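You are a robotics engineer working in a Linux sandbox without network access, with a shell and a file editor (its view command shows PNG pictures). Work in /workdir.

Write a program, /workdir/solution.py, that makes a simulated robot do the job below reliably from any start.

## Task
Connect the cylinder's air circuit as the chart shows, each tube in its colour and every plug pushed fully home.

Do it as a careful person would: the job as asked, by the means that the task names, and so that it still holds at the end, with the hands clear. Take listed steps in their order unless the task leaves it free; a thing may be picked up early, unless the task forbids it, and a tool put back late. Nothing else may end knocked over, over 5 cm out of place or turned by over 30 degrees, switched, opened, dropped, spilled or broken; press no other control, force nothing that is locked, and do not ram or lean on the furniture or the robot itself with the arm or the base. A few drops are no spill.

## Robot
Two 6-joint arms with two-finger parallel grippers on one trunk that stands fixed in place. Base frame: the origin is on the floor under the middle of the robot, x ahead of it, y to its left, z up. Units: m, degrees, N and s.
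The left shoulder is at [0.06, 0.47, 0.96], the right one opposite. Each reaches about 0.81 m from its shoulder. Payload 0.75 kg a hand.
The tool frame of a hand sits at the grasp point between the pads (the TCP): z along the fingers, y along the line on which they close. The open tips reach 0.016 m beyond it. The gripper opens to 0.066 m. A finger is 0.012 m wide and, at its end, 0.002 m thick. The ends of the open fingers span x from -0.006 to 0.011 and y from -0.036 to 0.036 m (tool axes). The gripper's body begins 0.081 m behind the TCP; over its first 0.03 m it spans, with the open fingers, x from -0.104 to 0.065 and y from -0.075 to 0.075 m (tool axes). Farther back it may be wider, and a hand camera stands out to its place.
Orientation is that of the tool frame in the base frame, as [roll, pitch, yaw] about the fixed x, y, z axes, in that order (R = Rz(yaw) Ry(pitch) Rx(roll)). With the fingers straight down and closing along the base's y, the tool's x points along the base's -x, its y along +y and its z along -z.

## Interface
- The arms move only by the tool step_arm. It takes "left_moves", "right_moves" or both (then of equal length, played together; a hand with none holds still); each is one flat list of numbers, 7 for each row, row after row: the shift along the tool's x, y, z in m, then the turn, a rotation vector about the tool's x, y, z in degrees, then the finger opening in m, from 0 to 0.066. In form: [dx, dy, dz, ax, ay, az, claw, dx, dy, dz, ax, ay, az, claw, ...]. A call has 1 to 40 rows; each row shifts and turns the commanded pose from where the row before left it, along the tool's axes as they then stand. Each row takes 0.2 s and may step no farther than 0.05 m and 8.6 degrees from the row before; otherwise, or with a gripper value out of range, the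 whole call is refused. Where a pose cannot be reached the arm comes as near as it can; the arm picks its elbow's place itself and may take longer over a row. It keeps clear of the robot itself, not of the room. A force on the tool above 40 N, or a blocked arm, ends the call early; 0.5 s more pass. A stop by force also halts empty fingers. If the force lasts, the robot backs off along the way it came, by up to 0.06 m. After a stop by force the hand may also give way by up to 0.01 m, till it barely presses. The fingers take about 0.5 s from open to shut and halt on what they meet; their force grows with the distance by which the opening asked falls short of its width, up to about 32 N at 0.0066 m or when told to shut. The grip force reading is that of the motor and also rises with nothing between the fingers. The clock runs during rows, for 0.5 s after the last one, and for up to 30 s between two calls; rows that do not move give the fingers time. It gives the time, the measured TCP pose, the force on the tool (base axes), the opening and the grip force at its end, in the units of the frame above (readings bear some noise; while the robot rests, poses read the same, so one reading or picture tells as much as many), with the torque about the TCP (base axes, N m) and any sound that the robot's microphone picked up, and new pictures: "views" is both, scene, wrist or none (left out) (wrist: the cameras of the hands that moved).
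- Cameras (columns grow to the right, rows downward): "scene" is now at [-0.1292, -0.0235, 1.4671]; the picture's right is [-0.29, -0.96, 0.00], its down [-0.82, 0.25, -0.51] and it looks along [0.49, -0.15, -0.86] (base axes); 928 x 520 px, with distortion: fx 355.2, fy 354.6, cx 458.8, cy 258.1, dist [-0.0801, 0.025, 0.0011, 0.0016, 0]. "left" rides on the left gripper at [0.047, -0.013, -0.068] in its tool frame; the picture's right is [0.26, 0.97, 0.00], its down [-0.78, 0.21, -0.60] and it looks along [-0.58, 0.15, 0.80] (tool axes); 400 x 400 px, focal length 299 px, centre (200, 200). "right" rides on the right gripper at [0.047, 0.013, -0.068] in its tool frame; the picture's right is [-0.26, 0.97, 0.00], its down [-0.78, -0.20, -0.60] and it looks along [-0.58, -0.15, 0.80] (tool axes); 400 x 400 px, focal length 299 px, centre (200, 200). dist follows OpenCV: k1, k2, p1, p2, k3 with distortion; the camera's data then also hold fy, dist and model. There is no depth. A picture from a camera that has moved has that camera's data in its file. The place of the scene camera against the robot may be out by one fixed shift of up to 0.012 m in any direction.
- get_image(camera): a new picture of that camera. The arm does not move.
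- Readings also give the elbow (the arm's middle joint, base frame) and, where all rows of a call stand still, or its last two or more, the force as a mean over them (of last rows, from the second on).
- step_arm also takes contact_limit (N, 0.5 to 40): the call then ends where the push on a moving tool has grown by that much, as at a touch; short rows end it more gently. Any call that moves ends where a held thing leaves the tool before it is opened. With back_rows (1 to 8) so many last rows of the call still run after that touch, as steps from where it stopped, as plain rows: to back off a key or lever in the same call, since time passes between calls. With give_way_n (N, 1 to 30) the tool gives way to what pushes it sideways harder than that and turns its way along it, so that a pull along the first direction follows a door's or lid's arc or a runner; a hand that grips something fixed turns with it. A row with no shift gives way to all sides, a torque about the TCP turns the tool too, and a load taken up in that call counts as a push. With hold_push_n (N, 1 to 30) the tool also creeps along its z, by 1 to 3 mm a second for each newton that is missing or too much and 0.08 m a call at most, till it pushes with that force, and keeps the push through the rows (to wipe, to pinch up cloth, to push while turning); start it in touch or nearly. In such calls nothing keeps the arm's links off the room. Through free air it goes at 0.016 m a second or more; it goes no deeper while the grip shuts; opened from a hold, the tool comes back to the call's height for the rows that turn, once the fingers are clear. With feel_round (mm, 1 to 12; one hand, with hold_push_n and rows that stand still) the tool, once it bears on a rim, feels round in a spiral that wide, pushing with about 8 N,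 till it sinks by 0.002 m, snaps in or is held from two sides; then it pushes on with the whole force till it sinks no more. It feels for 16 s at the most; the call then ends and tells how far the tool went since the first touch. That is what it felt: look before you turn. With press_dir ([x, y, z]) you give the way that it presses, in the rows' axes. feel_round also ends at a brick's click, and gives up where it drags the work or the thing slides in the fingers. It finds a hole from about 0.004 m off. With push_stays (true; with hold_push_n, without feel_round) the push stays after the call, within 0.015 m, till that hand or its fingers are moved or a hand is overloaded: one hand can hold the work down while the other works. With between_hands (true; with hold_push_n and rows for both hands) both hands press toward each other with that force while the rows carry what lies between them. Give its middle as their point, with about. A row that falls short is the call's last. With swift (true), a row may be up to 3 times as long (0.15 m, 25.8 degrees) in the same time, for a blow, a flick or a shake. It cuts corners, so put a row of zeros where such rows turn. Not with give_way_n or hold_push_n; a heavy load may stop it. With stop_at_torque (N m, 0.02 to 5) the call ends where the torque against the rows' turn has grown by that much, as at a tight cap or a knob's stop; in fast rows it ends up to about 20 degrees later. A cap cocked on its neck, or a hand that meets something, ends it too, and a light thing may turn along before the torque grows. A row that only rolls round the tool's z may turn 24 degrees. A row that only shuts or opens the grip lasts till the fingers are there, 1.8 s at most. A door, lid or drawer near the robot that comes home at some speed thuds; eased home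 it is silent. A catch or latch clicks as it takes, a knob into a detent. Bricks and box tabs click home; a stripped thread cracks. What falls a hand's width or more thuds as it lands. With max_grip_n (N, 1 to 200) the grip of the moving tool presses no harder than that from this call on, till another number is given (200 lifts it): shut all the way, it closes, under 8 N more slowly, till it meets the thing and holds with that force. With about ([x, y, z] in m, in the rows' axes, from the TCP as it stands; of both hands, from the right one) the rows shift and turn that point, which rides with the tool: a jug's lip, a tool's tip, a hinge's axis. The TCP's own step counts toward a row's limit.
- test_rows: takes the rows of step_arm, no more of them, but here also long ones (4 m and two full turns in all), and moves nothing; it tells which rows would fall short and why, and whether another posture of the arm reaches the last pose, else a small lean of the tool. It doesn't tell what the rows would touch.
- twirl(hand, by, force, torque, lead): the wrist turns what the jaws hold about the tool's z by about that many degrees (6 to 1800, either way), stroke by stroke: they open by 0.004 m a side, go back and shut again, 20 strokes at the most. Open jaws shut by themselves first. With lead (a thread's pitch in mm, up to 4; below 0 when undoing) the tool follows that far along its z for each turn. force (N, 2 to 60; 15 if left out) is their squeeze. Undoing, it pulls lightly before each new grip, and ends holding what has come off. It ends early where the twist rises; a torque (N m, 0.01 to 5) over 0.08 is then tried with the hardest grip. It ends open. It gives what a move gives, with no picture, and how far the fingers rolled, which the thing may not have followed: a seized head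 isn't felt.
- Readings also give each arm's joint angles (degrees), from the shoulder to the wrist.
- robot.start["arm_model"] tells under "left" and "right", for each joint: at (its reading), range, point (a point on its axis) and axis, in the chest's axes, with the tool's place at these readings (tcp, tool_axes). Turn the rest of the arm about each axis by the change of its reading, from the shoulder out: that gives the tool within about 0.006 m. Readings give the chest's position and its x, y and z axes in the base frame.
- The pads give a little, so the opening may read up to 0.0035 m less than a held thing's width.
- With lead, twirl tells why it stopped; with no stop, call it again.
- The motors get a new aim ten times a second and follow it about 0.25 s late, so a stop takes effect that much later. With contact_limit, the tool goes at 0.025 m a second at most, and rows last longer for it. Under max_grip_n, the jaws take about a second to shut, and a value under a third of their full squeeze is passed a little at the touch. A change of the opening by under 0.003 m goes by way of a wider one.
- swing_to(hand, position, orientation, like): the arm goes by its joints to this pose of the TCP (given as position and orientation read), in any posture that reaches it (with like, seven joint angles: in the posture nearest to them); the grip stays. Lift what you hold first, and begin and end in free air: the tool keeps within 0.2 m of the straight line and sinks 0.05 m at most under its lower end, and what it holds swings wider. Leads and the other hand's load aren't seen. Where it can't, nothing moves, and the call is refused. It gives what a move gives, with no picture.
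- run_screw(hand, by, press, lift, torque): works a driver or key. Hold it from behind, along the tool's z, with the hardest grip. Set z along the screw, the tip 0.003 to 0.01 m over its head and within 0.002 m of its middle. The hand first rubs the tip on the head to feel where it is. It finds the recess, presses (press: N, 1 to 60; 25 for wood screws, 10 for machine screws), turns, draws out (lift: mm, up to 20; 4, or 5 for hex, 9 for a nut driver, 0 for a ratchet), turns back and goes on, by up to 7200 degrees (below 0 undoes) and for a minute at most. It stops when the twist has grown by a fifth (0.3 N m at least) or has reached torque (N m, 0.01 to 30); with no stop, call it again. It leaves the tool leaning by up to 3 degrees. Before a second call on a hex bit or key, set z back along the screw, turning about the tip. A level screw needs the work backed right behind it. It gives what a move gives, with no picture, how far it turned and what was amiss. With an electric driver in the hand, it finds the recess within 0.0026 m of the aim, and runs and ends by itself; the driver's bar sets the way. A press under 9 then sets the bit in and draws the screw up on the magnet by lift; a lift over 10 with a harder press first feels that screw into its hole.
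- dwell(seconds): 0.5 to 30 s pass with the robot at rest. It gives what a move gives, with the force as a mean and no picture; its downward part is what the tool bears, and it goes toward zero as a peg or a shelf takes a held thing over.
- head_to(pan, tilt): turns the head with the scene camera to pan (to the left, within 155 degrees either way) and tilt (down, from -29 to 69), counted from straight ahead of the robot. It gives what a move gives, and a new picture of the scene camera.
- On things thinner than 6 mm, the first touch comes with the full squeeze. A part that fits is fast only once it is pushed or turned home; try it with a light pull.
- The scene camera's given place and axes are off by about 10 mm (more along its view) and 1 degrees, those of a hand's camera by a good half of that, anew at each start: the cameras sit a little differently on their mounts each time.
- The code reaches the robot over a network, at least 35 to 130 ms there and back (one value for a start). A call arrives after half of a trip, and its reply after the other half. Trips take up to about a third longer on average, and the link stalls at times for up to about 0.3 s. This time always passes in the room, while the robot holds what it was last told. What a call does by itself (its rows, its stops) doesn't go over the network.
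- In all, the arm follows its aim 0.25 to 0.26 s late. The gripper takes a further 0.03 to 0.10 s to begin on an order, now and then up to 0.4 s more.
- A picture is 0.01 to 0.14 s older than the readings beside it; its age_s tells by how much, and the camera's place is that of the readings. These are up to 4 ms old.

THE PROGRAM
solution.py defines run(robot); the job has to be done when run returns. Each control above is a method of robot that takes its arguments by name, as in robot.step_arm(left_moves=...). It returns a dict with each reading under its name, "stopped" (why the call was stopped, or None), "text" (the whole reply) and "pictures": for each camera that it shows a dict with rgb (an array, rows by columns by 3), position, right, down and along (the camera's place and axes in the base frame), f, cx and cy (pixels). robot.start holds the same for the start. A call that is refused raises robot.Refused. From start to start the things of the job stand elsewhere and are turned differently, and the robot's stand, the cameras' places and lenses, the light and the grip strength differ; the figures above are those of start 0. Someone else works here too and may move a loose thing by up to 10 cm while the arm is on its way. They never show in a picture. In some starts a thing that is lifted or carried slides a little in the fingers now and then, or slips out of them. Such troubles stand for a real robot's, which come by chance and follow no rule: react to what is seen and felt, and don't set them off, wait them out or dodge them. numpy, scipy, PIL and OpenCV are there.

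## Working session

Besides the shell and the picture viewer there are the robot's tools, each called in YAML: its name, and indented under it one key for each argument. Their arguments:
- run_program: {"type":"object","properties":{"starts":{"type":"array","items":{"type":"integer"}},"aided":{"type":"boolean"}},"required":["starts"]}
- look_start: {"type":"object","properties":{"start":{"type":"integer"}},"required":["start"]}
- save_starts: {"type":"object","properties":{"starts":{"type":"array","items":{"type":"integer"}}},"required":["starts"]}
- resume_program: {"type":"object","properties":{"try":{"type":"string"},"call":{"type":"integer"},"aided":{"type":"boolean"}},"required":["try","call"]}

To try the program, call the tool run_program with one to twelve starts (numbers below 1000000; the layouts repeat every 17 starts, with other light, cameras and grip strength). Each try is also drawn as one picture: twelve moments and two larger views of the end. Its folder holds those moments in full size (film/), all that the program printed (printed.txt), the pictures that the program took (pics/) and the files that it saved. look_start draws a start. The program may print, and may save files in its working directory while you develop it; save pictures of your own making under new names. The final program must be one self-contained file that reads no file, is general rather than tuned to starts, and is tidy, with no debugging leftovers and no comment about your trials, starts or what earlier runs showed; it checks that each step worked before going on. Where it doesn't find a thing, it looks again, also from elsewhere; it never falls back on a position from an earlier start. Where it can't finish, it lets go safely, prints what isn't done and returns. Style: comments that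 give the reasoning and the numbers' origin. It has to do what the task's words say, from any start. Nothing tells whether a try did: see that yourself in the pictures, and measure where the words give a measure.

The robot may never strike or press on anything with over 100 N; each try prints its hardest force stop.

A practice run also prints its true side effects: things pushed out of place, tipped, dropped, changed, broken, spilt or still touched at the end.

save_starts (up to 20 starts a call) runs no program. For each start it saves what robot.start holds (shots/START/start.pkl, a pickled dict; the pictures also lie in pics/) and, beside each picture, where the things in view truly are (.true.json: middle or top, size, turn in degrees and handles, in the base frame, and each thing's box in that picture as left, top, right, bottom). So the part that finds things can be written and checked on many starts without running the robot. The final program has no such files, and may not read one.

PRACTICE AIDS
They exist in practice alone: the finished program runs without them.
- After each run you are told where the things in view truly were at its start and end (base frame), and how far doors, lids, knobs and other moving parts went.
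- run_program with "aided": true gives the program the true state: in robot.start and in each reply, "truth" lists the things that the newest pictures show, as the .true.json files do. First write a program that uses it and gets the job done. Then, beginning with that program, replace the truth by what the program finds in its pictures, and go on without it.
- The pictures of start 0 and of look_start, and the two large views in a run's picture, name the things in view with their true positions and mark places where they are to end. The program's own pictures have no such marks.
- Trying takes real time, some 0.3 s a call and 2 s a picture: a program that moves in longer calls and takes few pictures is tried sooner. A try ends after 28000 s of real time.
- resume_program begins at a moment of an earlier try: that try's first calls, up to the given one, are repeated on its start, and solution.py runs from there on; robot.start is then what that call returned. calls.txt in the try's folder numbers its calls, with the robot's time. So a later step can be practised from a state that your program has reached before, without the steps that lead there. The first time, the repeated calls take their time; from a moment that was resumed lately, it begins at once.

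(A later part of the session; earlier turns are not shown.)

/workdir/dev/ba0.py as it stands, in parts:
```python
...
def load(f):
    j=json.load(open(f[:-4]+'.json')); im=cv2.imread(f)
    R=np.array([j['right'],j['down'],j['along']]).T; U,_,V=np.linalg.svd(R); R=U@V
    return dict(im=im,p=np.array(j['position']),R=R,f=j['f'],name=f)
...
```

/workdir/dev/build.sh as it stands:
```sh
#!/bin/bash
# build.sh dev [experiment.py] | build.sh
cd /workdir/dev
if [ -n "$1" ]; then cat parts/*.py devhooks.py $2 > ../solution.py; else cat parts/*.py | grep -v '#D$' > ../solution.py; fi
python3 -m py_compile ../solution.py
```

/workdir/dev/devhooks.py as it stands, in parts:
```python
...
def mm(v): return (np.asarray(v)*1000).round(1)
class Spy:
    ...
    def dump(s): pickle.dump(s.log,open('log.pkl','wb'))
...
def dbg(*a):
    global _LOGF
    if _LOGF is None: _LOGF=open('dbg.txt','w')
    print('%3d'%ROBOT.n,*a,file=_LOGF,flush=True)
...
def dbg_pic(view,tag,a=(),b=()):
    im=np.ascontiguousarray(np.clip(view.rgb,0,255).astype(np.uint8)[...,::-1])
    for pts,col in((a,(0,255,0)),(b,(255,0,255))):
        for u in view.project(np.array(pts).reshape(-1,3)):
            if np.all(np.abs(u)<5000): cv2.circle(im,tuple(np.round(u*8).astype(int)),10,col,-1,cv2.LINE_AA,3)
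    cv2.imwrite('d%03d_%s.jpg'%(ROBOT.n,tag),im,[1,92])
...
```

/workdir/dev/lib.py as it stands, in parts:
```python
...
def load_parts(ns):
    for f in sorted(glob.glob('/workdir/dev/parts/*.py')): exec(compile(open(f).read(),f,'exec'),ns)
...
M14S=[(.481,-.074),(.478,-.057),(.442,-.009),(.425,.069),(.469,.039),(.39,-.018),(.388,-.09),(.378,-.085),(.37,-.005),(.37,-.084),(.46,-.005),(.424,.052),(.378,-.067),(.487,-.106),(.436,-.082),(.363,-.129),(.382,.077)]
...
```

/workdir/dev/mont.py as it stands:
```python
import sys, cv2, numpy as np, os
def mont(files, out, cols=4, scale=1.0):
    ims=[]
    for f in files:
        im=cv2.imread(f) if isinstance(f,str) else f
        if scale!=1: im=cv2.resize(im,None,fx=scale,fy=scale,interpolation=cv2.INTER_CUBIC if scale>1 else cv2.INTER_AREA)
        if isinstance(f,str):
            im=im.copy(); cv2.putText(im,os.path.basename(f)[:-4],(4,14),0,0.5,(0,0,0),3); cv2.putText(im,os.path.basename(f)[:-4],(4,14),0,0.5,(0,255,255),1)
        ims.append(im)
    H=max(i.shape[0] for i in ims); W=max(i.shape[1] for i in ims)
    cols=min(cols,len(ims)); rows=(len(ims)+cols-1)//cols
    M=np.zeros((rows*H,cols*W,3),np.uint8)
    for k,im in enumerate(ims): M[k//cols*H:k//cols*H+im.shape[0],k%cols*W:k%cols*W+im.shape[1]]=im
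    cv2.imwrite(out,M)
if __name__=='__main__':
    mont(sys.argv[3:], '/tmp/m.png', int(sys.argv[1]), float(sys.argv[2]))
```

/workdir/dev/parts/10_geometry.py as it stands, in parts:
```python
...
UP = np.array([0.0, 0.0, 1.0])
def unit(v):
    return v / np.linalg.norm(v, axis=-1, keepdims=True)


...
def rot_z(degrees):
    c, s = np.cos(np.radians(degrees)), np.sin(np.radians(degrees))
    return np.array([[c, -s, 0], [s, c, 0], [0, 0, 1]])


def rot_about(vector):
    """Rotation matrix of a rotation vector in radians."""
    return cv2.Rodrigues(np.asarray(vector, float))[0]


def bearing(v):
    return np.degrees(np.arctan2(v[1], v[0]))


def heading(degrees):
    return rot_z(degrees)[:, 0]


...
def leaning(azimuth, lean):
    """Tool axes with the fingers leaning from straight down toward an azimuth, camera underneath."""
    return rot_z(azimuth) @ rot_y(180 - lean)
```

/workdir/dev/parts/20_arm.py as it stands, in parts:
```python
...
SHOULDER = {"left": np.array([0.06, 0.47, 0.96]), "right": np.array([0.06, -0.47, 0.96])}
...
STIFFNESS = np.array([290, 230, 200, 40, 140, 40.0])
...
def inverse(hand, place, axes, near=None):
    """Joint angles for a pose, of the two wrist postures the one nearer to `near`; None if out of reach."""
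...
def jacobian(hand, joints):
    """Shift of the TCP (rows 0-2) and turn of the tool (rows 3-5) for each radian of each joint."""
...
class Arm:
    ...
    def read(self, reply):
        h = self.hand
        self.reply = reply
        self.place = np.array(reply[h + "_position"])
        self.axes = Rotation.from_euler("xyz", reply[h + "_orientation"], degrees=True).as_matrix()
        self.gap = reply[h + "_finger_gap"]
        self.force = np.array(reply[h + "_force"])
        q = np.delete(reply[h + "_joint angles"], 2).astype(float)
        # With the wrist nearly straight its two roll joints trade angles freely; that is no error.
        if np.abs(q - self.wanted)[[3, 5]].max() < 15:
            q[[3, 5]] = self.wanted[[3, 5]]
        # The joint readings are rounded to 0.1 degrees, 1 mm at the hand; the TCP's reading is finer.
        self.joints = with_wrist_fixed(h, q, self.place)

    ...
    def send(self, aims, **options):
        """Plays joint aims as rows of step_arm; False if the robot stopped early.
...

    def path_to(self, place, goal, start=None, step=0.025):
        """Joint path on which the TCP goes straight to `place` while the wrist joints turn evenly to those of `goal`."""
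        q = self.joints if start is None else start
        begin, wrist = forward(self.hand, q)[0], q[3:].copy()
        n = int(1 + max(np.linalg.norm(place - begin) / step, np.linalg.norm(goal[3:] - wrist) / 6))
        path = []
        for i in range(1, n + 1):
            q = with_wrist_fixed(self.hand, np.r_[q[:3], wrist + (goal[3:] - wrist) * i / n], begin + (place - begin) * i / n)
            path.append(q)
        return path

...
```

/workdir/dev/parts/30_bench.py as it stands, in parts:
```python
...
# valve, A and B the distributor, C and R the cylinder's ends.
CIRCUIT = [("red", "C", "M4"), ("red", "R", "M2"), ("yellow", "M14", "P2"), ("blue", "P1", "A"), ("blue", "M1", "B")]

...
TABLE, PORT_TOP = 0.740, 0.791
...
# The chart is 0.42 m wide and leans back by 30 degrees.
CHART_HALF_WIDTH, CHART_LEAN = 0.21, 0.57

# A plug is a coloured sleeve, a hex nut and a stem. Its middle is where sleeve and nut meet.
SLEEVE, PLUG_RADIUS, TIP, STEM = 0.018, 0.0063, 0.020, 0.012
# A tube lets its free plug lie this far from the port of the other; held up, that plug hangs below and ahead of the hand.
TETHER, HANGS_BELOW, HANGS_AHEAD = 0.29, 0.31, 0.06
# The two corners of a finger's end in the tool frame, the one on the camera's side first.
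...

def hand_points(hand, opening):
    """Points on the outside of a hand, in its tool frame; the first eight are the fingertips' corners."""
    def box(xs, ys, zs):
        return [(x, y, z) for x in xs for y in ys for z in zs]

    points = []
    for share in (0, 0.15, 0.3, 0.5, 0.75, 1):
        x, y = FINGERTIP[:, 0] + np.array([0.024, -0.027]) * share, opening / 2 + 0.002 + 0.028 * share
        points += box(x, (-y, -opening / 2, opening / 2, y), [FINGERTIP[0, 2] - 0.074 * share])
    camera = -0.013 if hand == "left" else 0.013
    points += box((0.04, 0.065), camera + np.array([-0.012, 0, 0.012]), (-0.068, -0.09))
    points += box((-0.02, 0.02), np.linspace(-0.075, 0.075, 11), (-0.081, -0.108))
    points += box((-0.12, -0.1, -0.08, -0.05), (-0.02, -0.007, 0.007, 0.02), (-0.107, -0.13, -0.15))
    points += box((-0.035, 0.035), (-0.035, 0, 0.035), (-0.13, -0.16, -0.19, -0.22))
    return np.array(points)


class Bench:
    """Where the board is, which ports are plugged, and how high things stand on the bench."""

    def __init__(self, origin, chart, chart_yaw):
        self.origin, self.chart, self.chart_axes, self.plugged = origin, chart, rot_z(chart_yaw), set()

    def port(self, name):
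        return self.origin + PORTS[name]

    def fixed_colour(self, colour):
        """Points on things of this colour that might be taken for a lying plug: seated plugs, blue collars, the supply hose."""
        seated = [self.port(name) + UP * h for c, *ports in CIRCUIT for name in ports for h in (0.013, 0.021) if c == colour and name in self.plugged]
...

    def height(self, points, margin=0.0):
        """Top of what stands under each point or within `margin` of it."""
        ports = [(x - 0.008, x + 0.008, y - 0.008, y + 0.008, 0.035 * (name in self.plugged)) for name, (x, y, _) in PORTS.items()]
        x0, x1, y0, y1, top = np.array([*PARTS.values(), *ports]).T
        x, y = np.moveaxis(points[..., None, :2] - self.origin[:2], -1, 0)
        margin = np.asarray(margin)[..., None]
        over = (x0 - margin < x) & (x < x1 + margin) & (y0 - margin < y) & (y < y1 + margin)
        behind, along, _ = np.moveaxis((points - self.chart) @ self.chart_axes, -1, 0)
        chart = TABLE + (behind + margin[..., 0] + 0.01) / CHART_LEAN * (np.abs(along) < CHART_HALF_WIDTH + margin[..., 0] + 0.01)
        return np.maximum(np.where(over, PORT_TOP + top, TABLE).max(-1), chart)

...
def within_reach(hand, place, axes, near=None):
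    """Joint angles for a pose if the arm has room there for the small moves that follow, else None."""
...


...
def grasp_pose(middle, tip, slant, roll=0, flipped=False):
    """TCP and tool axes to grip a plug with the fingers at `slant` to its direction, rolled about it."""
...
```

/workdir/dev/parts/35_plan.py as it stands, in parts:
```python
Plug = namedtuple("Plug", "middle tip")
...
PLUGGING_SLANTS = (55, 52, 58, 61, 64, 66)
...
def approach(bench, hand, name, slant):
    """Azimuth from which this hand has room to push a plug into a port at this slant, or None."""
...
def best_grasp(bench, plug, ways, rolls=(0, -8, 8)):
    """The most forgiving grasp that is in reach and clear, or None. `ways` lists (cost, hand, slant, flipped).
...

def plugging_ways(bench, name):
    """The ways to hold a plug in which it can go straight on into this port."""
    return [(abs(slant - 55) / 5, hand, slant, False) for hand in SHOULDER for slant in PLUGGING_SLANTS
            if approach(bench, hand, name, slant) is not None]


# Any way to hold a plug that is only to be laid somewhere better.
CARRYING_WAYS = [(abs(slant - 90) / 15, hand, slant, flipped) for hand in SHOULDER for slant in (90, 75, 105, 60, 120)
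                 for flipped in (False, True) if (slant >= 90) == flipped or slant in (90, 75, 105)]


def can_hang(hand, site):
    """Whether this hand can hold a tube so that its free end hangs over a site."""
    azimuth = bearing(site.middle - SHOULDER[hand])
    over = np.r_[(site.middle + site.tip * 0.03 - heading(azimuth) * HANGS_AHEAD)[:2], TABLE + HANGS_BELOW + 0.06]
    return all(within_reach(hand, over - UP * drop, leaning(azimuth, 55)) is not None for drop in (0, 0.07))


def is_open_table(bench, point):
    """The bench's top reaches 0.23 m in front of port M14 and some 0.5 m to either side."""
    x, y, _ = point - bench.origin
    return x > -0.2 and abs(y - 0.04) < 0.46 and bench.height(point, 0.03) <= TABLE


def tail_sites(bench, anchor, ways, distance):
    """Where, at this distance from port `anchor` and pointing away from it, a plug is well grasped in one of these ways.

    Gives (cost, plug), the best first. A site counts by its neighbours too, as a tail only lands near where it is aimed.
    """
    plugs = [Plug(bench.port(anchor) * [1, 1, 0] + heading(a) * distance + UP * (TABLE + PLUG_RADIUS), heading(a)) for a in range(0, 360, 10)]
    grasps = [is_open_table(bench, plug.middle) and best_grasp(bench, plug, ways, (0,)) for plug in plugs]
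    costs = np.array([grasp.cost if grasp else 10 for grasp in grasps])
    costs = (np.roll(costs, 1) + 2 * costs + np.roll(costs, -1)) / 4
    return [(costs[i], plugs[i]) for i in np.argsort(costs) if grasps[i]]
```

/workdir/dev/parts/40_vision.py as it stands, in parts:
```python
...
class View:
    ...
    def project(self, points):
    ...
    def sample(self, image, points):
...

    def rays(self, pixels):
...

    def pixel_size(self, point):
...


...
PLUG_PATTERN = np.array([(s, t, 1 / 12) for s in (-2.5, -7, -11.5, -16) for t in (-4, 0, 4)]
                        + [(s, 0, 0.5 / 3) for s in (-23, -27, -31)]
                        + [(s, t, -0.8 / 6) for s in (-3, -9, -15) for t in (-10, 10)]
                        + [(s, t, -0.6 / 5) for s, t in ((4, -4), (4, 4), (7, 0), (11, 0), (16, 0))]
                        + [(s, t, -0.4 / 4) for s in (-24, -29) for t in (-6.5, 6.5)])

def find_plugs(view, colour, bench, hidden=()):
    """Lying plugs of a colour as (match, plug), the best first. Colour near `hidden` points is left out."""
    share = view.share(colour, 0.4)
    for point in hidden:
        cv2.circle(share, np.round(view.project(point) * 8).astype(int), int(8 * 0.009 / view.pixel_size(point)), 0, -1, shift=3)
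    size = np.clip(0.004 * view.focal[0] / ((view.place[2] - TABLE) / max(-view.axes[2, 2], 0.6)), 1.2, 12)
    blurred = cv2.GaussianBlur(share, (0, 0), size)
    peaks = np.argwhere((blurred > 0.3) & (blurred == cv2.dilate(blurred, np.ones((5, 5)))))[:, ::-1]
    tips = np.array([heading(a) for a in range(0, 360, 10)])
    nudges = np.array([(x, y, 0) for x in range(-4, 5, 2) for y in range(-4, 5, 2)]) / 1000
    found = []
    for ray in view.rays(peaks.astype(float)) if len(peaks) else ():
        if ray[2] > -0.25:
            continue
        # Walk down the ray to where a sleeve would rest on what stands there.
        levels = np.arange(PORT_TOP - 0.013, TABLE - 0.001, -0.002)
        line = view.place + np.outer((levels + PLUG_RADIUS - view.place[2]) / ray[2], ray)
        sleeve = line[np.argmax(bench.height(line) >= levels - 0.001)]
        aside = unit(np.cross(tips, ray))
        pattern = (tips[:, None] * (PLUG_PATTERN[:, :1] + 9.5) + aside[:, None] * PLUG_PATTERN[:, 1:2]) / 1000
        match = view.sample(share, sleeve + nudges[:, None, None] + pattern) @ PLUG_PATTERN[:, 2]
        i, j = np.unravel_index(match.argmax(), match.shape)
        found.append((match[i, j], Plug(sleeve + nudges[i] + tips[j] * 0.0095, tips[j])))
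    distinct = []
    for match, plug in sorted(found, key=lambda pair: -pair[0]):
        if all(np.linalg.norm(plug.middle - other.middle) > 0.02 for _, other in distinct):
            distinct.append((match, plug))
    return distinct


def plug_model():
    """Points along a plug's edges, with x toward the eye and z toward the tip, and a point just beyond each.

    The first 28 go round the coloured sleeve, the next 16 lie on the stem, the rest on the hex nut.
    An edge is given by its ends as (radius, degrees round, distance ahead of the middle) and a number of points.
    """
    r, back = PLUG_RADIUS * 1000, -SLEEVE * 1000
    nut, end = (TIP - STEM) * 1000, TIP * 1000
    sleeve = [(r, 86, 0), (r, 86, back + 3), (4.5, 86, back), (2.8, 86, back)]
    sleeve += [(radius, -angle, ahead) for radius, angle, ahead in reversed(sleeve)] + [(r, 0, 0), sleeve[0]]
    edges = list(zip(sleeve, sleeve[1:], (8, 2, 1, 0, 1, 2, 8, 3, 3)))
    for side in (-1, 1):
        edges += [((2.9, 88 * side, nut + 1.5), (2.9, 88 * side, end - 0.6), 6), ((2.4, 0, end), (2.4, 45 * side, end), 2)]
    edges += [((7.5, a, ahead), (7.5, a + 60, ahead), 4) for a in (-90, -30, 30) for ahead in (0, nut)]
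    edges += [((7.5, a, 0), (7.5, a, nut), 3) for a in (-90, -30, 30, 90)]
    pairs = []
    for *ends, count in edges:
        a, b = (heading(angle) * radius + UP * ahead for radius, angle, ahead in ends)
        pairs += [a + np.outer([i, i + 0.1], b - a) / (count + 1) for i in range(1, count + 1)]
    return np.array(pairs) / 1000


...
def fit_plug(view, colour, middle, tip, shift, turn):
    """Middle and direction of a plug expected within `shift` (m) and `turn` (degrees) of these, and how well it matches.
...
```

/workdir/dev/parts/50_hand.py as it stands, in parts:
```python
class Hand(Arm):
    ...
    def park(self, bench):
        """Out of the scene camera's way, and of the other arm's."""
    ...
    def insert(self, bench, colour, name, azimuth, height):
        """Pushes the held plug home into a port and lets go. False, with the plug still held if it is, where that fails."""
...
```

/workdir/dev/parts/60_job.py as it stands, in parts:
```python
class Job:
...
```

```bash
cd /workdir/dev; ls -la exp ../runs; grep -n 'hold_push\|give_way' exp/* | cut -c1-260; python3 - <<'E'
import pickle,glob
for f in sorted(glob.glob('/workdir/runs/*/log.pkl')):
    if '017' in f: continue
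    L=pickle.load(open(f,'rb'))
    for i,(n,name,kw,r) in enumerate(L):
        if 'hold_push_n' in kw:
            h='left' if 'left_moves' in kw else 'right'
            p=L[i-1][3].get(h+'_position') or L[i-2][3].get(h+'_position')
            import numpy as np
            print(f.split('/')[-2],n,{k:v for k,v in kw.items() if 'moves' not in k and k not in('press_dir','views')},len(kw[h+'_moves'])//7, None if p is None else ((np.array(r[h+'_position'])-p)*1000).round(1),r[h+'_force'],'snap' in r['text'],(r['stopped'] or '')[28:70])
E
```

```text
../runs:
total 140
drwxr-xr-x 35 agent agent 4096 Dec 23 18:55 .
drwxr-xr-x  8 agent agent 4096 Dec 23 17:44 ..
drwxr-xr-x  4 agent agent 4096 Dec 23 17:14 002_start0
drwxr-xr-x  4 agent agent 4096 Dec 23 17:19 003_start0
drwxr-xr-x  4 agent agent 4096 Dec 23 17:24 004_start0
drwxr-xr-x  4 agent agent 4096 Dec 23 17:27 005_start0
drwxr-xr-x  4 agent agent 4096 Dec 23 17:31 006_start0
drwxr-xr-x  4 agent agent 4096 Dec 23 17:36 007_start0
drwxr-xr-x  4 agent agent 4096 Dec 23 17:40 008_start0
drwxr-xr-x  4 agent agent 4096 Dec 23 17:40 008_start5
drwxr-xr-x  4 agent agent 4096 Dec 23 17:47 009_start0
drwxr-xr-x  4 agent agent 4096 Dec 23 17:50 010_start0
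drwxr-xr-x  4 agent agent 4096 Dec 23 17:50 010_start7
drwxr-xr-x  4 agent agent 4096 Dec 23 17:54 011_start0
drwxr-xr-x  4 agent agent 4096 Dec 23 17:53 011_start17
drwxr-xr-x  4 agent agent 4096 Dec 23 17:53 011_start34
drwxr-xr-x  4 agent agent 4096 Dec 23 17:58 012_start0
drwxr-xr-x  4 agent agent 4096 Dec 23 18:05 013_start0
drwxr-xr-x  4 agent agent 4096 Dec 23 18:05 013_start2
drwxr-xr-x  4 agent agent 4096 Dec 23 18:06 014_start0
drwxr-xr-x  4 agent agent 4096 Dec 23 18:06 014_start2
drwxr-xr-x  4 agent agent 4096 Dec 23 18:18 015_start0
drwxr-xr-x  4 agent agent 4096 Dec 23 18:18 015_start1
drwxr-xr-x  4 agent agent 4096 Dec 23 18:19 015_start10
drwxr-xr-x  4 agent agent 4096 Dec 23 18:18 015_start13
drwxr-xr-x  4 agent agent 4096 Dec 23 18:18 015_start15
drwxr-xr-x  4 agent agent 4096 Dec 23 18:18 015_start16
drwxr-xr-x  4 agent agent 4096 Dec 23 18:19 015_start2
drwxr-xr-x  4 agent agent 4096 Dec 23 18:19 015_start3
drwxr-xr-x  4 agent agent 4096 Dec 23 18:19 015_start6
drwxr-xr-x  4 agent agent 4096 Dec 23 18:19 015_start7
drwxr-xr-x  4 agent agent 4096 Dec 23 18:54 016_start0
drwxr-xr-x  4 agent agent 4096 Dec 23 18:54 016_start7
drwxr-xr-x  4 agent agent 4096 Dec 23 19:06 017_start0
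drwxr-xr-x  4 agent agent 4096 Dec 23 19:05 017_start7

exp:
total 20
drwxr-xr-x 2 agent agent 4096 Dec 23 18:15 .
drwxr-xr-x 4 agent agent 4096 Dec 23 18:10 ..
-rw-r--r-- 1 agent agent 2709 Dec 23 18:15 data.py
-rw-r--r-- 1 agent agent 5290 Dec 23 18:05 mech.py
exp/mech.py:55:            A.read(robot.step_arm(**{A.hand+'_moves':[0,0,0,0,0,0,0]*5},hold_push_n=5,feel_round=4,press_dir=[float(x) for x in d])); A.command,A.aim=(A.place,A.axes),A.jointsTraceback (most recent call last):
  File "<stdin>", line 6, in <module>
TypeError: argument of type 'NoneType' is not iterable
```

```bash
cd /workdir/dev; python3 - <<'E'
import pickle,glob,numpy as np
for f in sorted(glob.glob('/workdir/runs/*/log.pkl')):
    if '017' in f: continue
    L=pickle.load(open(f,'rb'))
    for i,(n,name,kw,r) in enumerate(L):
        if kw and 'hold_push_n' in kw:
            h='left' if 'left_moves' in kw else 'right'
            p=L[i-1][3].get(h+'_position') or L[i-2][3].get(h+'_position')
            print(f.split('/')[-2],n,{k:v for k,v in kw.items() if 'moves' not in k and k not in('press_dir','views')},len(kw[h+'_moves'])//7, None if p is None else ((np.array(r[h+'_position'])-p)*1000).round(1),r[h+'_force'],'snap' in r['text'],(r['stopped'] or '')[28:70])
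E
grep -l hold_push ../runs/*/solution.py; grep -h 'hold_push' ../runs/*/calls.txt | cut -c1-200 | head
```

```text
../runs/012_start0/solution.py
../runs/013_start0/solution.py
../runs/013_start2/solution.py
../runs/014_start0/solution.py
../runs/014_start2/solution.py
../runs/016_start0/solution.py
../runs/016_start7/solution.py
../runs/017_start0/solution.py
../runs/017_start7/solution.pyTraceback (most recent call last):
  File "<stdin>", line 6, in <module>
ValueError: The truth value of an array with more than one element is ambiguous. Use a.any() or a.all()
```

```bash
cd /workdir/dev; python3 - <<'E'
import re
s=open('parts/40_vision.py').read()
old=s[s.index('def find_plugs'):s.index('def plug_model')]
new='''def find_plugs(view, colour, locate, tips, size, hidden=()):
    """Plugs of a colour as (match, plug), the best first.

    `locate` gives the place of a sleeve that is seen along a ray, or None; `tips` are the directions it may
    point in; `size` is about what a pixel spans there. Colour near `hidden` points is left out.
    """
    share = view.share(colour, 0.4)
    for point in hidden:
        if view.pixel_size(point) > 1e-4:
            cv2.circle(share, np.round(view.project(point) * 8).astype(int), int(8 * 0.009 / view.pixel_size(point)), 0, -1, shift=3)
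    blurred = cv2.GaussianBlur(share, (0, 0), np.clip(0.004 / size, 1.2, 12))
    peaks = np.argwhere((blurred > 0.3) & (blurred == cv2.dilate(blurred, np.ones((5, 5)))))[:, ::-1]
    nudges = np.array([(x, y, 0) for x in (-4, -2, 0, 2, 4) for y in (-4, -2, 0, 2, 4)]) @ view.axes.T / 1000
    found = []
    for ray in view.rays(peaks.astype(float)) if len(peaks) else ():
        sleeve = locate(ray)
        if sleeve is not None:
            pattern = (tips[:, None] * (PLUG_PATTERN[:, :1] + 9.5) + unit(np.cross(tips, ray))[:, None] * PLUG_PATTERN[:, 1:2]) / 1000
            match = view.sample(share, sleeve + nudges[:, None, None] + pattern) @ PLUG_PATTERN[:, 2]
            i, j = np.unravel_index(match.argmax(), match.shape)
            sleeve = locate(unit(sleeve + nudges[i] - view.place))
            found += [] if sleeve is None else [(match[i, j], Plug(sleeve + tips[j] * 0.0095, tips[j]))]
    distinct = []
    for match, plug in sorted(found, key=lambda pair: -pair[0]):
        if all(np.linalg.norm(plug.middle - other.middle) > 0.02 for _, other in distinct):
            distinct.append((match, plug))
    return distinct


def find_lying(view, colour, bench):
    """Plugs that lie anywhere on the bench, taken to rest on whatever stands there."""
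    def locate(ray):
        if ray[2] > -0.25:
            return None
        levels = np.arange(PORT_TOP - 0.013, TABLE - 0.001, -0.002)
        line = view.place + np.outer((levels + PLUG_RADIUS - view.place[2]) / ray[2], ray)
        sleeve = line[np.argmax(bench.height(line) >= levels - 0.001)]
        return sleeve if sleeve[2] > bench.height(sleeve) else None

    size = (view.place[2] - TABLE) / max(-view.axes[2, 2], 0.6) / view.focal[0]
    return find_plugs(view, colour, locate, np.array([heading(a) for a in range(0, 360, 10)]), size, bench.fixed_colour(colour))


def find_near(view, colour, bench, expected, within, axis):
    """The plug that is seen best within this distance of an expected one, perhaps turned about `axis`; or None."""
    sleeve = expected.middle - expected.tip * 0.0095

    def locate(ray):
        place = view.place + ray * (ray @ (sleeve - view.place))
        return place if np.linalg.norm(place - sleeve) < within else None

    tips = np.array([rot_about(axis * np.radians(a)) @ expected.tip for a in range(0, 360, 10)])
    for rough, plug in find_plugs(view, colour, locate, tips, view.pixel_size(sleeve), bench.fixed_colour(colour))[:3]:
        # The colours tell the distance only roughly, so the fit is made twice.
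        for depth in (within / 2, 0.004):
            *plug, match = fit_plug(view, colour, *plug, (0.003, depth, 0.003), 8)
        dbg('  near %.2f %.2f' % (rough, match), mm(plug[0] - expected.middle), 'yaw %.0f->%.0f pitch %.0f' % (bearing(expected.tip), bearing(plug[1]), np.degrees(np.arcsin(plug[1][2])))) #D
        dbg_pic(view, 'near', [plug[0], plug[0] + plug[1] * TIP, plug[0] - plug[1] * SLEEVE], [expected.middle]) #D
        if rough > 0.6 and match > 0.25:
            return Plug(*plug)
    dbg_pic(view, 'notfound', [], [expected.middle]) #D
    return None


'''
s=s.replace(old,new)
open('parts/40_vision.py','w').write(s)
E
cat > exp/body.py <<'E'
def MAIN(robot):
    import re
    job=Job(robot); job.park()
    def probe(hand,poses):
        h=job.hands[hand]; place,axes=h.command; rows=[]
        for p,a in poses:
            rows+= [*((p-place)@axes),*np.degrees(cv2.Rodrigues(axes.T@a)[0].ravel()),0.026]; place,axes=p,a
        return robot.test_rows(**{hand+'_moves':[float(x) for x in rows]})['text']
    out=[]
    for hand in ('right',):
        for y in (-0.3,-0.05):
            for z in (0.746,0.8,0.86,0.92):
                for yaw,slant,fl in ((-90,55,False),(0,55,False),(0,90,False),(180,90,False),(180,90,True),(-130,55,False)):
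                    ps=[grasp_pose(np.array([x,y,z]),heading(yaw),slant,0,fl) for x in np.arange(0.40,0.12,-0.01)]
                    if inverse(hand,*ps[0]) is None: continue
                    mid=(ps[0][0]+UP*0.1,ps[0][1])
                    try: t=probe(hand,[mid]+ps)
                    except Exception as e: t=str(e)
                    m=re.search(r"row (\d+): the arm would meet",t)
                    dbg(hand,y,z,yaw,slant,fl,t[:300].replace('\n',' | ') if len(out)<3 or not m else m.group(0))
                    out.append((hand,y,z,yaw,slant,fl,t,ps))
    pickle.dump(out,open('body.pkl','wb'))
E
./build.sh dev exp/body.py
```

```text
(no output)
```

run_program:
  starts: [7]

```text
start 7: the program ran to its end; ended at 9 s after 44 calls; force stops 0; side effects: none; picture: runs/018_start7/film.png
truly, at the start (base frame, m): blue air tube middle [0.328, 0.333, 0.744]; blue tube plug middle [0.272, 0.236, 0.746], turned -13.0 degrees; blue tube plug middle [0.322, 0.222, 0.746], turned -18.0 degrees; blue air tube middle [0.464, -0.399, 0.743]; blue tube plug middle [0.494, -0.291, 0.746], turned -29.0 degrees; blue tube plug middle [0.539, -0.316, 0.746], turned -29.0 degrees; yellow air tube middle [0.352, -0.393, 0.743]; yellow tube plug middle [0.339, -0.282, 0.746], turned -7.0 degrees; yellow tube plug middle [0.391, -0.288, 0.746], turned -7.0 degrees; red air tube middle [0.569, 0.32, 0.743]; red tube plug middle [0.502, 0.23, 0.746], turned -24.0 degrees; red tube plug middle [0.55, 0.21, 0.746], turned -24.0 degrees; red air tube middle [0.341, 0.345, 0.745]; red tube plug middle [0.369, 0.236, 0.747], turned 21.0 degrees; red tube plug middle [0.415, 0.261, 0.746], turned 28.0 degrees; circuit chart middle [0.727, 0.046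, 0.873], turned -87.0 degrees
truly, at the end (base frame, m): blue air tube middle [0.328, 0.333, 0.744]; blue tube plug middle [0.272, 0.236, 0.746], turned -13.0 degrees; blue tube plug middle [0.322, 0.222, 0.746], turned -18.0 degrees; blue air tube middle [0.464, -0.399, 0.743]; blue tube plug middle [0.494, -0.291, 0.746], turned -29.0 degrees; blue tube plug middle [0.539, -0.316, 0.746], turned -29.0 degrees; yellow air tube middle [0.352, -0.393, 0.743]; yellow tube plug middle [0.339, -0.282, 0.746], turned -7.0 degrees; yellow tube plug middle [0.391, -0.288, 0.746], turned -7.0 degrees; red air tube middle [0.569, 0.32, 0.743]; red tube plug middle [0.502, 0.23, 0.746], turned -24.0 degrees; red tube plug middle [0.55, 0.21, 0.746], turned -24.0 degrees; red air tube middle [0.341, 0.345, 0.745]; red tube plug middle [0.369, 0.236, 0.747], turned 21.0 degrees; red tube plug middle [0.415, 0.261, 0.746], turned 28.0 degrees
```

```bash
cd /workdir/dev; head -3 ../runs/018_start7/dbg.txt | cut -c1-400; python3 - <<'E'
from lib import *
import re
ns={}; load_parts(ns)
for hand,y,z,yaw,slant,fl,t,ps in pickle.load(open('/workdir/runs/018_start7/body.pkl','rb')):
    m=re.search(r"row (\d+)[^\n]{0,40}meet the robot",t)
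    if not m: print(y,z,yaw,slant,fl,'--',t[:90].replace('\n','|')); continue
    i=int(m.group(1))-2
    p,a=ps[max(i,0)]; P=p+ns['hand_points'](hand,0.026)@a.T
    low=P[P[:,2]<0.9]; k=P[:,0].argmin()
    print(y,z,yaw,slant,fl,'row',i,'tcp x %.3f'%p[0],'min x point',P[k].round(3),'min x under .9 %.3f'%(low[:,0].min() if len(low) else 9), 'under .96 %.3f'%(P[P[:,2]<.96][:,0].min()))
E
```

```text
  5 right -0.3 0.746 -90 55 False right hand would fall short: row 17, 18, 19, 20, 21, 22, 23, 24, 25, 26, 27, 28, 29, 30 (row 17: the arm would meet the robot's body; short by 0.004 m and 0.0 degrees; no clear posture reaches the last pose from here)
  6 right -0.3 0.746 0 55 False right hand would fall short: row 7, 8, 9, 10, 11, 12, 13, 14, 15, 16, 17, 18, 19, 20, 21, 22, 23, 24, 25, 26, 27, 28, 29, 30 (row 7: the arm would meet the robot's body; short by 0.006 m and 0.0 degrees; no clear posture reaches the last pose from here)
  7 right -0.3 0.746 0 90 False right hand would fall short: row 21, 22, 23, 24, 25, 26, 27, 28, 29, 30 (row 21: the arm would meet the robot's body; short by 0.005 m and 0.0 degrees; no clear posture reaches the last pose from here)
-0.3 0.746 -90 55 False row 15 tcp x 0.250 min x point [ 0.175 -0.219  0.81 ] min x under .9 0.175 under .96 0.175
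-0.3 0.746 0 55 False row 5 tcp x 0.332 min x point [ 0.148 -0.28   0.809] min x under .9 0.148 under .96 0.148
-0.3 0.746 0 90 False row 19 tcp x 0.200 min x point [ 0.08  -0.28   0.886] min x under .9 0.080 under .96 0.080
-0.3 0.746 180 90 False row 18 tcp x 0.230 min x point [ 0.165 -0.299  0.824] min x under .9 0.165 under .96 0.165
-0.3 0.746 180 90 True row 21 tcp x 0.195 min x point [ 0.075 -0.28   0.863] min x under .9 0.075 under .96 0.075
-0.3 0.746 -130 55 False row 20 tcp x 0.212 min x point [ 0.173 -0.215  0.832] min x under .9 0.173 under .96 0.173
-0.3 0.8 -90 55 False row 17 tcp x 0.230 min x point [ 0.155 -0.219  0.864] min x under .9 0.155 under .96 0.155
-0.3 0.8 0 55 False row 6 tcp x 0.322 min x point [ 0.138 -0.28   0.863] min x under .9 0.138 under .96 0.138
-0.3 0.8 0 90 False row 20 tcp x 0.190 min x point [ 0.07 -0.28  0.94] min x under .9 0.161 under .96 0.070
-0.3 0.8 180 90 False row 22 tcp x 0.190 min x point [ 0.125 -0.299  0.878] min x under .9 0.125 under .96 0.125
-0.3 0.8 180 90 True row 22 tcp x 0.185 min x point [ 0.065 -0.28   0.917] min x under .9 0.156 under .96 0.065
-0.3 0.8 -130 55 False row 20 tcp x 0.212 min x point [ 0.173 -0.215  0.886] min x under .9 0.173 under .96 0.173
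-0.3 0.86 -90 55 False -- every row is in reach
-0.3 0.86 0 55 False -- every row is in reach
-0.3 0.86 0 90 False -- every row is in reach
-0.3 0.86 180 90 False -- every row is in reach
-0.3 0.86 180 90 True -- every row is in reach
-0.3 0.86 -130 55 False -- every row is in reach
-0.3 0.92 -90 55 False -- every row is in reach
-0.3 0.92 0 55 False -- every row is in reach
-0.3 0.92 0 90 False -- every row is in reach
-0.3 0.92 180 90 False -- every row is in reach
-0.3 0.92 180 90 True -- every row is in reach
-0.3 0.92 -130 55 False -- every row is in reach
-0.05 0.746 0 55 False row 5 tcp x 0.332 min x point [ 0.148 -0.03   0.809] min x under .9 0.148 under .96 0.148
-0.05 0.746 0 90 False row 19 tcp x 0.200 min x point [ 0.08  -0.03   0.886] min x under .9 0.080 under .96 0.080
-0.05 0.746 180 90 False row 18 tcp x 0.230 min x point [ 0.165 -0.049  0.824] min x under .9 0.165 under .96 0.165
-0.05 0.746 180 90 True row 21 tcp x 0.195 min x point [ 0.075 -0.03   0.863] min x under .9 0.075 under .96 0.075
-0.05 0.8 0 55 False row 6 tcp x 0.322 min x point [ 0.138 -0.03   0.863] min x under .9 0.138 under .96 0.138
-0.05 0.8 0 90 False row 20 tcp x 0.190 min x point [ 0.07 -0.03  0.94] min x under .9 0.161 under .96 0.070
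-0.05 0.8 180 90 False row 22 tcp x 0.190 min x point [ 0.125 -0.049  0.878] min x under .9 0.125 under .96 0.125
-0.05 0.8 180 90 True row 22 tcp x 0.185 min x point [ 0.065 -0.03   0.917] min x under .9 0.156 under .96 0.065
-0.05 0.86 0 55 False -- every row is in reach
-0.05 0.86 0 90 False -- every row is in reach
-0.05 0.86 180 90 False -- every row is in reach
-0.05 0.86 180 90 True -- every row is in reach
-0.05 0.92 0 55 False -- every row is in reach
-0.05 0.92 0 90 False -- every row is in reach
-0.05 0.92 180 90 False -- right hand would fall short: row 1 (row 1: the arm is stretched; short by 0.005 m and 0.0 
-0.05 0.92 180 90 True -- every row is in reach
```

```bash
cd /workdir/dev; python3 - <<'E'
def sub(f,a,b):
    s=open(f).read(); assert s.count(a)==1,(f,a,s.count(a)); open(f,'w').write(s.replace(a,b))
def between(f,a,b,new):
    s=open(f).read(); i=s.index(a); j=len(s) if b is None else s.index(b,i); open(f,'w').write(s[:i]+new+s[j:])

f='parts/20_arm.py'
sub(f,'''        self.force = np.array(reply[h + "_force"])
''','''        self.force, self.moment = np.array(reply[h + "_force"]), np.array(reply[h + "_moment"])
''')
sub(f,'''    def path_to(self''','''    def bear(self, force, lever):
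        """Shifts the aim so that the hand, touching at `lever` from the TCP, feels just this force.

        The arm is far stiffer along its reach than up and down, so an aim that merely lies lower would also push sideways.
        """
        excess = np.r_[self.force - force, self.moment - np.cross(lever, force)]
        return self.send([self.aim + np.degrees(jacobian(self.hand, self.joints).T @ excess / STIFFNESS)])

    def path_to(self''')

f='parts/30_bench.py'
sub(f,'[("red", "C", "M4"), ("red", "R", "M2"),','[("red", "R", "M2"), ("red", "C", "M4"),')
sub(f,'''CHART_HALF_WIDTH, CHART_LEAN = 0.21, 0.57
''','''CHART_HALF_WIDTH, CHART_LEAN = 0.21, 0.57
# The robot's own deck, with the margin that test_rows keeps from it.
DECK_FRONT, DECK_TOP = 0.178, 0.86
''')
sub(f,'= 0.29, 0.31, 0.06','= 0.31, 0.31, 0.06')
sub(f,'''        return np.maximum(np.where(over, PORT_TOP + top, TABLE).max(-1), chart)''','''        deck = DECK_TOP * (points[..., 0] < DECK_FRONT + margin[..., 0])
        return np.maximum.reduce([np.where(over, PORT_TOP + top, TABLE).max(-1), chart, deck])''')

f='parts/35_plan.py'
between(f,'def plugging_ways',None,'''def plugging_ways(bench, name):
    """The ways to hold a plug in which it can go straight on into this port."""
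    return [(abs(slant - 55) / 5, hand, slant, False) for hand in SHOULDER for slant in PLUGGING_SLANTS
            if approach(bench, hand, name, slant) is not None]


# Ways to hold a plug that is only handed over, and ways to hold one that is only laid somewhere better.
LIFTING_WAYS = [(abs(slant - 65) / 15, hand, slant, False) for hand in SHOULDER for slant in (65, 55, 75, 90)]
CARRYING_WAYS = [(abs(slant - 90) / 15, hand, slant, flipped) for hand in SHOULDER
                 for slant, flipped in ((90, False), (75, False), (105, False), (60, False), (90, True), (75, True), (105, True))]


def ways_of(hand, ways):
    return [way for way in ways if way[1] == hand]


def hanging_pose(hand, point):
    """TCP and azimuth from which a tube's free plug hangs at this point."""
    azimuth = bearing(point - SHOULDER[hand])
    return point - heading(azimuth) * HANGS_AHEAD + UP * HANGS_BELOW, azimuth


def landing(site):
    """Where to set a free plug down so that it is dragged to a site; dragging is what turns it to point away from its port."""
    return site.middle + site.tip * 0.05


def can_hang(hand, site):
    place, azimuth = hanging_pose(hand, landing(site))
    return all(within_reach(hand, place + UP * h, leaning(azimuth, 55)) is not None for h in (0, 0.07))


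def is_open_table(bench, point):
    """Whether a point is well clear of the board, the chart, and the bench's edges, 0.23 m in front of port M14 and 0.5 m to either side."""
    x, y, _ = point - bench.origin
    return x > -0.16 and abs(y - 0.04) < 0.47 and bench.height(point, 0.03) <= TABLE


def grasp_cost(bench, plug, ways):
    grasp = best_grasp(bench, plug, ways, (0,))
    return grasp.cost if grasp else 12


def tail_sites(bench, anchor, ways, distance):
    """Where, at this distance from port `anchor` and pointing away from it, a plug is well grasped in one of these ways.

    Gives (cost, plug), the best first. A tail only lands near where it is aimed, so each site counts by its surroundings.
    """
    plugs = [Plug(bench.port(anchor) * [1, 1, 0] + heading(a) * distance + UP * (TABLE + PLUG_RADIUS), heading(a)) for a in range(0, 360, 10)]
    usable = [is_open_table(bench, plug.middle) and is_open_table(bench, landing(plug)) for plug in plugs]
    costs = np.array([np.mean([grasp_cost(bench, Plug(plug.middle, rot_z(turn) @ plug.tip), ways) for turn in (-25, 0, 25)]) if good else 12
                      for plug, good in zip(plugs, usable)])
    around = (np.roll(costs, 1) + 2 * costs + np.roll(costs, -1)) / 4
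    return [(around[i], plugs[i]) for i in np.argsort(around) if costs[i] < 12]


def rest_sites(bench, ways):
    """Like tail_sites, for a tube with both ends free: beside the board and pointing at it."""
    plugs = [Plug(np.r_[bench.origin[:2] + [x, 0.04 + 0.25 * side], TABLE + PLUG_RADIUS], heading(turn - 90 * side))
             for side in (-1, 1) for x in (-0.05, 0, 0.05) for turn in (-25, 0, 25)]
    return sorted(((cost, plug) for plug in plugs if (cost := grasp_cost(bench, plug, ways)) < 12), key=lambda site: site[0])


Route = namedtuple("Route", "cost hand port ways site")


def routes(bench, ports):
    """By which hand and into which of its ports a tube's next plug can go, and where its other plug is then to lie."""
    free, found = [name for name in ports if name not in bench.plugged], []
    for name in free:
        ways, sites = plugging_ways(bench, name), [(0, None)]
        if len(free) == 2:
            after = Bench(bench.origin, bench.chart, bench.chart_yaw, bench.plugged | {name})
            sites = tail_sites(after, name, plugging_ways(after, free[free[0] == name]), TETHER)
        for hand in SHOULDER:
            best = next(((cost, site) for cost, site in sites if site is None or can_hang(hand, site)), None)
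            if best and ways_of(hand, ways):
                found.append(Route(best[0], hand, name, ways_of(hand, ways), best[1]))
    return found


''')
f='parts/30_bench.py'
sub(f,'''    def __init__(self, origin, chart, chart_yaw):
        self.origin, self.chart, self.chart_axes, self.plugged = origin, chart, rot_z(chart_yaw), set()
''','''    def __init__(self, origin, chart, chart_yaw, plugged=()):
        self.origin, self.chart, self.chart_yaw, self.plugged = origin, chart, chart_yaw, set(plugged)
''')
sub(f,'@ self.chart_axes','@ rot_z(self.chart_yaw)')
E
cat > /tmp/t.py <<'E'
import sys; sys.path.insert(0,'/workdir/dev')
from lib import *
import time
ns={}; load_parts(ns); globals().update({k:v for k,v in ns.items() if k not in ('mm',)})
for i,(x,y) in enumerate(M14S):
    o=np.array([x,y,PORT_TOP]); b=Bench(o,np.array([x+0.27,y+0.06,TABLE]),0); out=[]; t=time.time()
    for c,*ports in CIRCUIT:
        rs=sorted(routes(b,ports),key=lambda r:r.cost+r.ways[0][0])
        out.append(' '.join('%s:%s%d/%.1f/%d'%(r.hand[0].upper(),r.port,r.ways[0][2],r.cost,bearing(r.site.tip)) for r in rs[:2]))
        b.plugged|=set(ports)
    print(i,' | '.join(out),'%.0fs'%(time.time()-t),flush=True)
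E
python3 /tmp/t.py
```

```text
0 R:R55/0.1/-120 R:M255/1.6/-59 | R:M455/0.0/-90 L:C55/2.1/130 | L:P255/0.1/110 R:M1455/0.2/-100 | L:P155/0.0/100 L:A55/0.3/59 | R:M155/0.0/-80 L:B55/0.0/100 6s
1 R:R55/0.1/-120 R:M255/1.6/-59 | R:M455/0.0/-90 L:C55/2.0/130 | L:P255/0.1/100 R:M1455/0.2/-100 | L:P155/0.0/100 L:A55/0.3/59 | R:M155/0.0/-80 L:B55/0.0/100 6s
2 R:R55/0.1/-109 R:M255/0.8/-59 | R:M455/0.0/-90 L:C55/1.2/110 | L:P255/0.1/100 R:M1455/0.2/-100 | L:P155/0.0/100 L:A55/0.6/59 | R:M155/0.0/-90 L:B55/0.0/100 3s
3 R:R55/0.1/-120 R:M255/2.0/-59 | L:C55/0.8/90 L:M455/9.6/90 | L:P255/0.1/90 L:M1455/4.4/100 | L:P155/0.0/110 | R:M155/0.0/-80 L:B55/0.0/100 3s
4 R:R55/0.2/-120 R:M255/3.0/-120 | L:C55/1.2/110 L:M455/10.4/100 | L:P255/0.1/100 L:M1455/4.4/100 | L:P155/0.0/100 | R:M155/0.0/-90 L:B55/0.0/100 3s
5 R:R55/0.0/-109 R:M255/0.1/-59 | R:M455/0.0/-69 L:C55/0.7/90 | L:P255/0.1/90 R:M1455/0.2/-100 | L:P155/0.0/70 L:A55/0.0/59 | R:M155/0.0/-69 L:B55/0.0/90 3s
6 R:R55/0.0/-109 R:M255/0.0/-59 | R:M455/0.0/-90 L:C55/1.1/100 | L:P255/0.1/100 R:M1455/0.2/-100 | L:P155/0.0/110 L:A55/0.0/59 | R:M155/0.0/-69 R:B55/3.1/-100 3s
7 R:R55/0.0/-90 R:M255/0.0/-59 | R:M455/0.0/-90 L:C55/0.9/100 | L:P255/0.1/90 R:M1455/0.3/-90 | L:P155/0.0/110 L:A55/0.0/59 | R:M155/0.0/-69 R:B55/3.7/-100 3s
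8 R:R55/0.0/-109 R:M255/0.0/-59 | R:M455/0.0/-90 L:C55/0.5/90 | L:P255/0.0/70 R:M1455/0.3/-90 | L:P155/0.0/70 L:A55/0.0/59 | R:M155/0.0/-69 R:B55/3.8/-100 3s
9 R:R55/0.0/-90 R:M255/0.0/-59 | R:M455/0.0/-90 L:C55/0.9/100 | L:P255/0.1/90 R:M1455/0.3/-90 | L:P155/0.0/110 L:A55/0.0/59 | R:M155/0.0/-69 R:B55/3.8/-100 3s
10 R:R55/0.1/-120 R:M255/1.7/-59 | L:C55/1.3/110 L:M455/10.4/100 | L:P255/0.1/100 R:M1455/0.2/-100 | L:P155/0.0/100 | R:M155/0.0/-80 L:B55/0.0/100 3s
11 R:R55/0.1/-120 R:M255/1.6/-59 | L:C55/0.8/90 L:M455/10.4/100 | L:P255/0.1/90 R:M1455/0.8/-100 | L:P155/0.0/110 | R:M155/0.0/-80 L:B55/0.0/100 3s
12 R:R55/0.0/-109 R:M255/0.0/-59 | R:M455/0.0/-90 L:C55/0.8/100 | L:P255/0.1/90 R:M1455/0.3/-90 | L:P155/0.0/110 L:A55/0.0/59 | R:M155/0.0/-69 R:B55/3.7/-100 4s
13 R:R55/0.1/-120 R:M255/1.6/-59 | R:M455/0.0/-90 R:C55/3.4/-109 | L:P255/0.1/110 R:M1455/0.2/-100 | L:P155/0.0/110 L:A55/1.0/59 | R:M155/0.0/-90 R:B55/2.4/-100 3s
14 R:R55/0.0/-109 R:M255/0.2/-59 | R:M455/0.0/-109 L:C55/1.4/110 | L:P255/0.1/100 R:M1455/0.2/-100 | L:P155/0.0/100 L:A55/0.1/59 | R:M155/0.0/-90 L:B55/0.0/100 4s
15 R:R55/0.0/-90 R:M255/0.0/-59 | R:M455/0.0/-90 L:C55/1.1/100 | L:P255/0.1/100 R:M1455/0.3/-90 | L:P155/0.0/90 L:A55/0.0/59 | R:M155/0.0/-69 R:B55/3.9/-90 4s
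16 R:R55/0.0/-109 R:M255/0.4/-59 | L:C55/0.4/90 L:M455/9.6/90 | L:P255/0.0/70 R:P255/3.9/-109 | L:P155/0.0/70 | R:M155/0.0/-69 L:B55/0.0/90 3s
```

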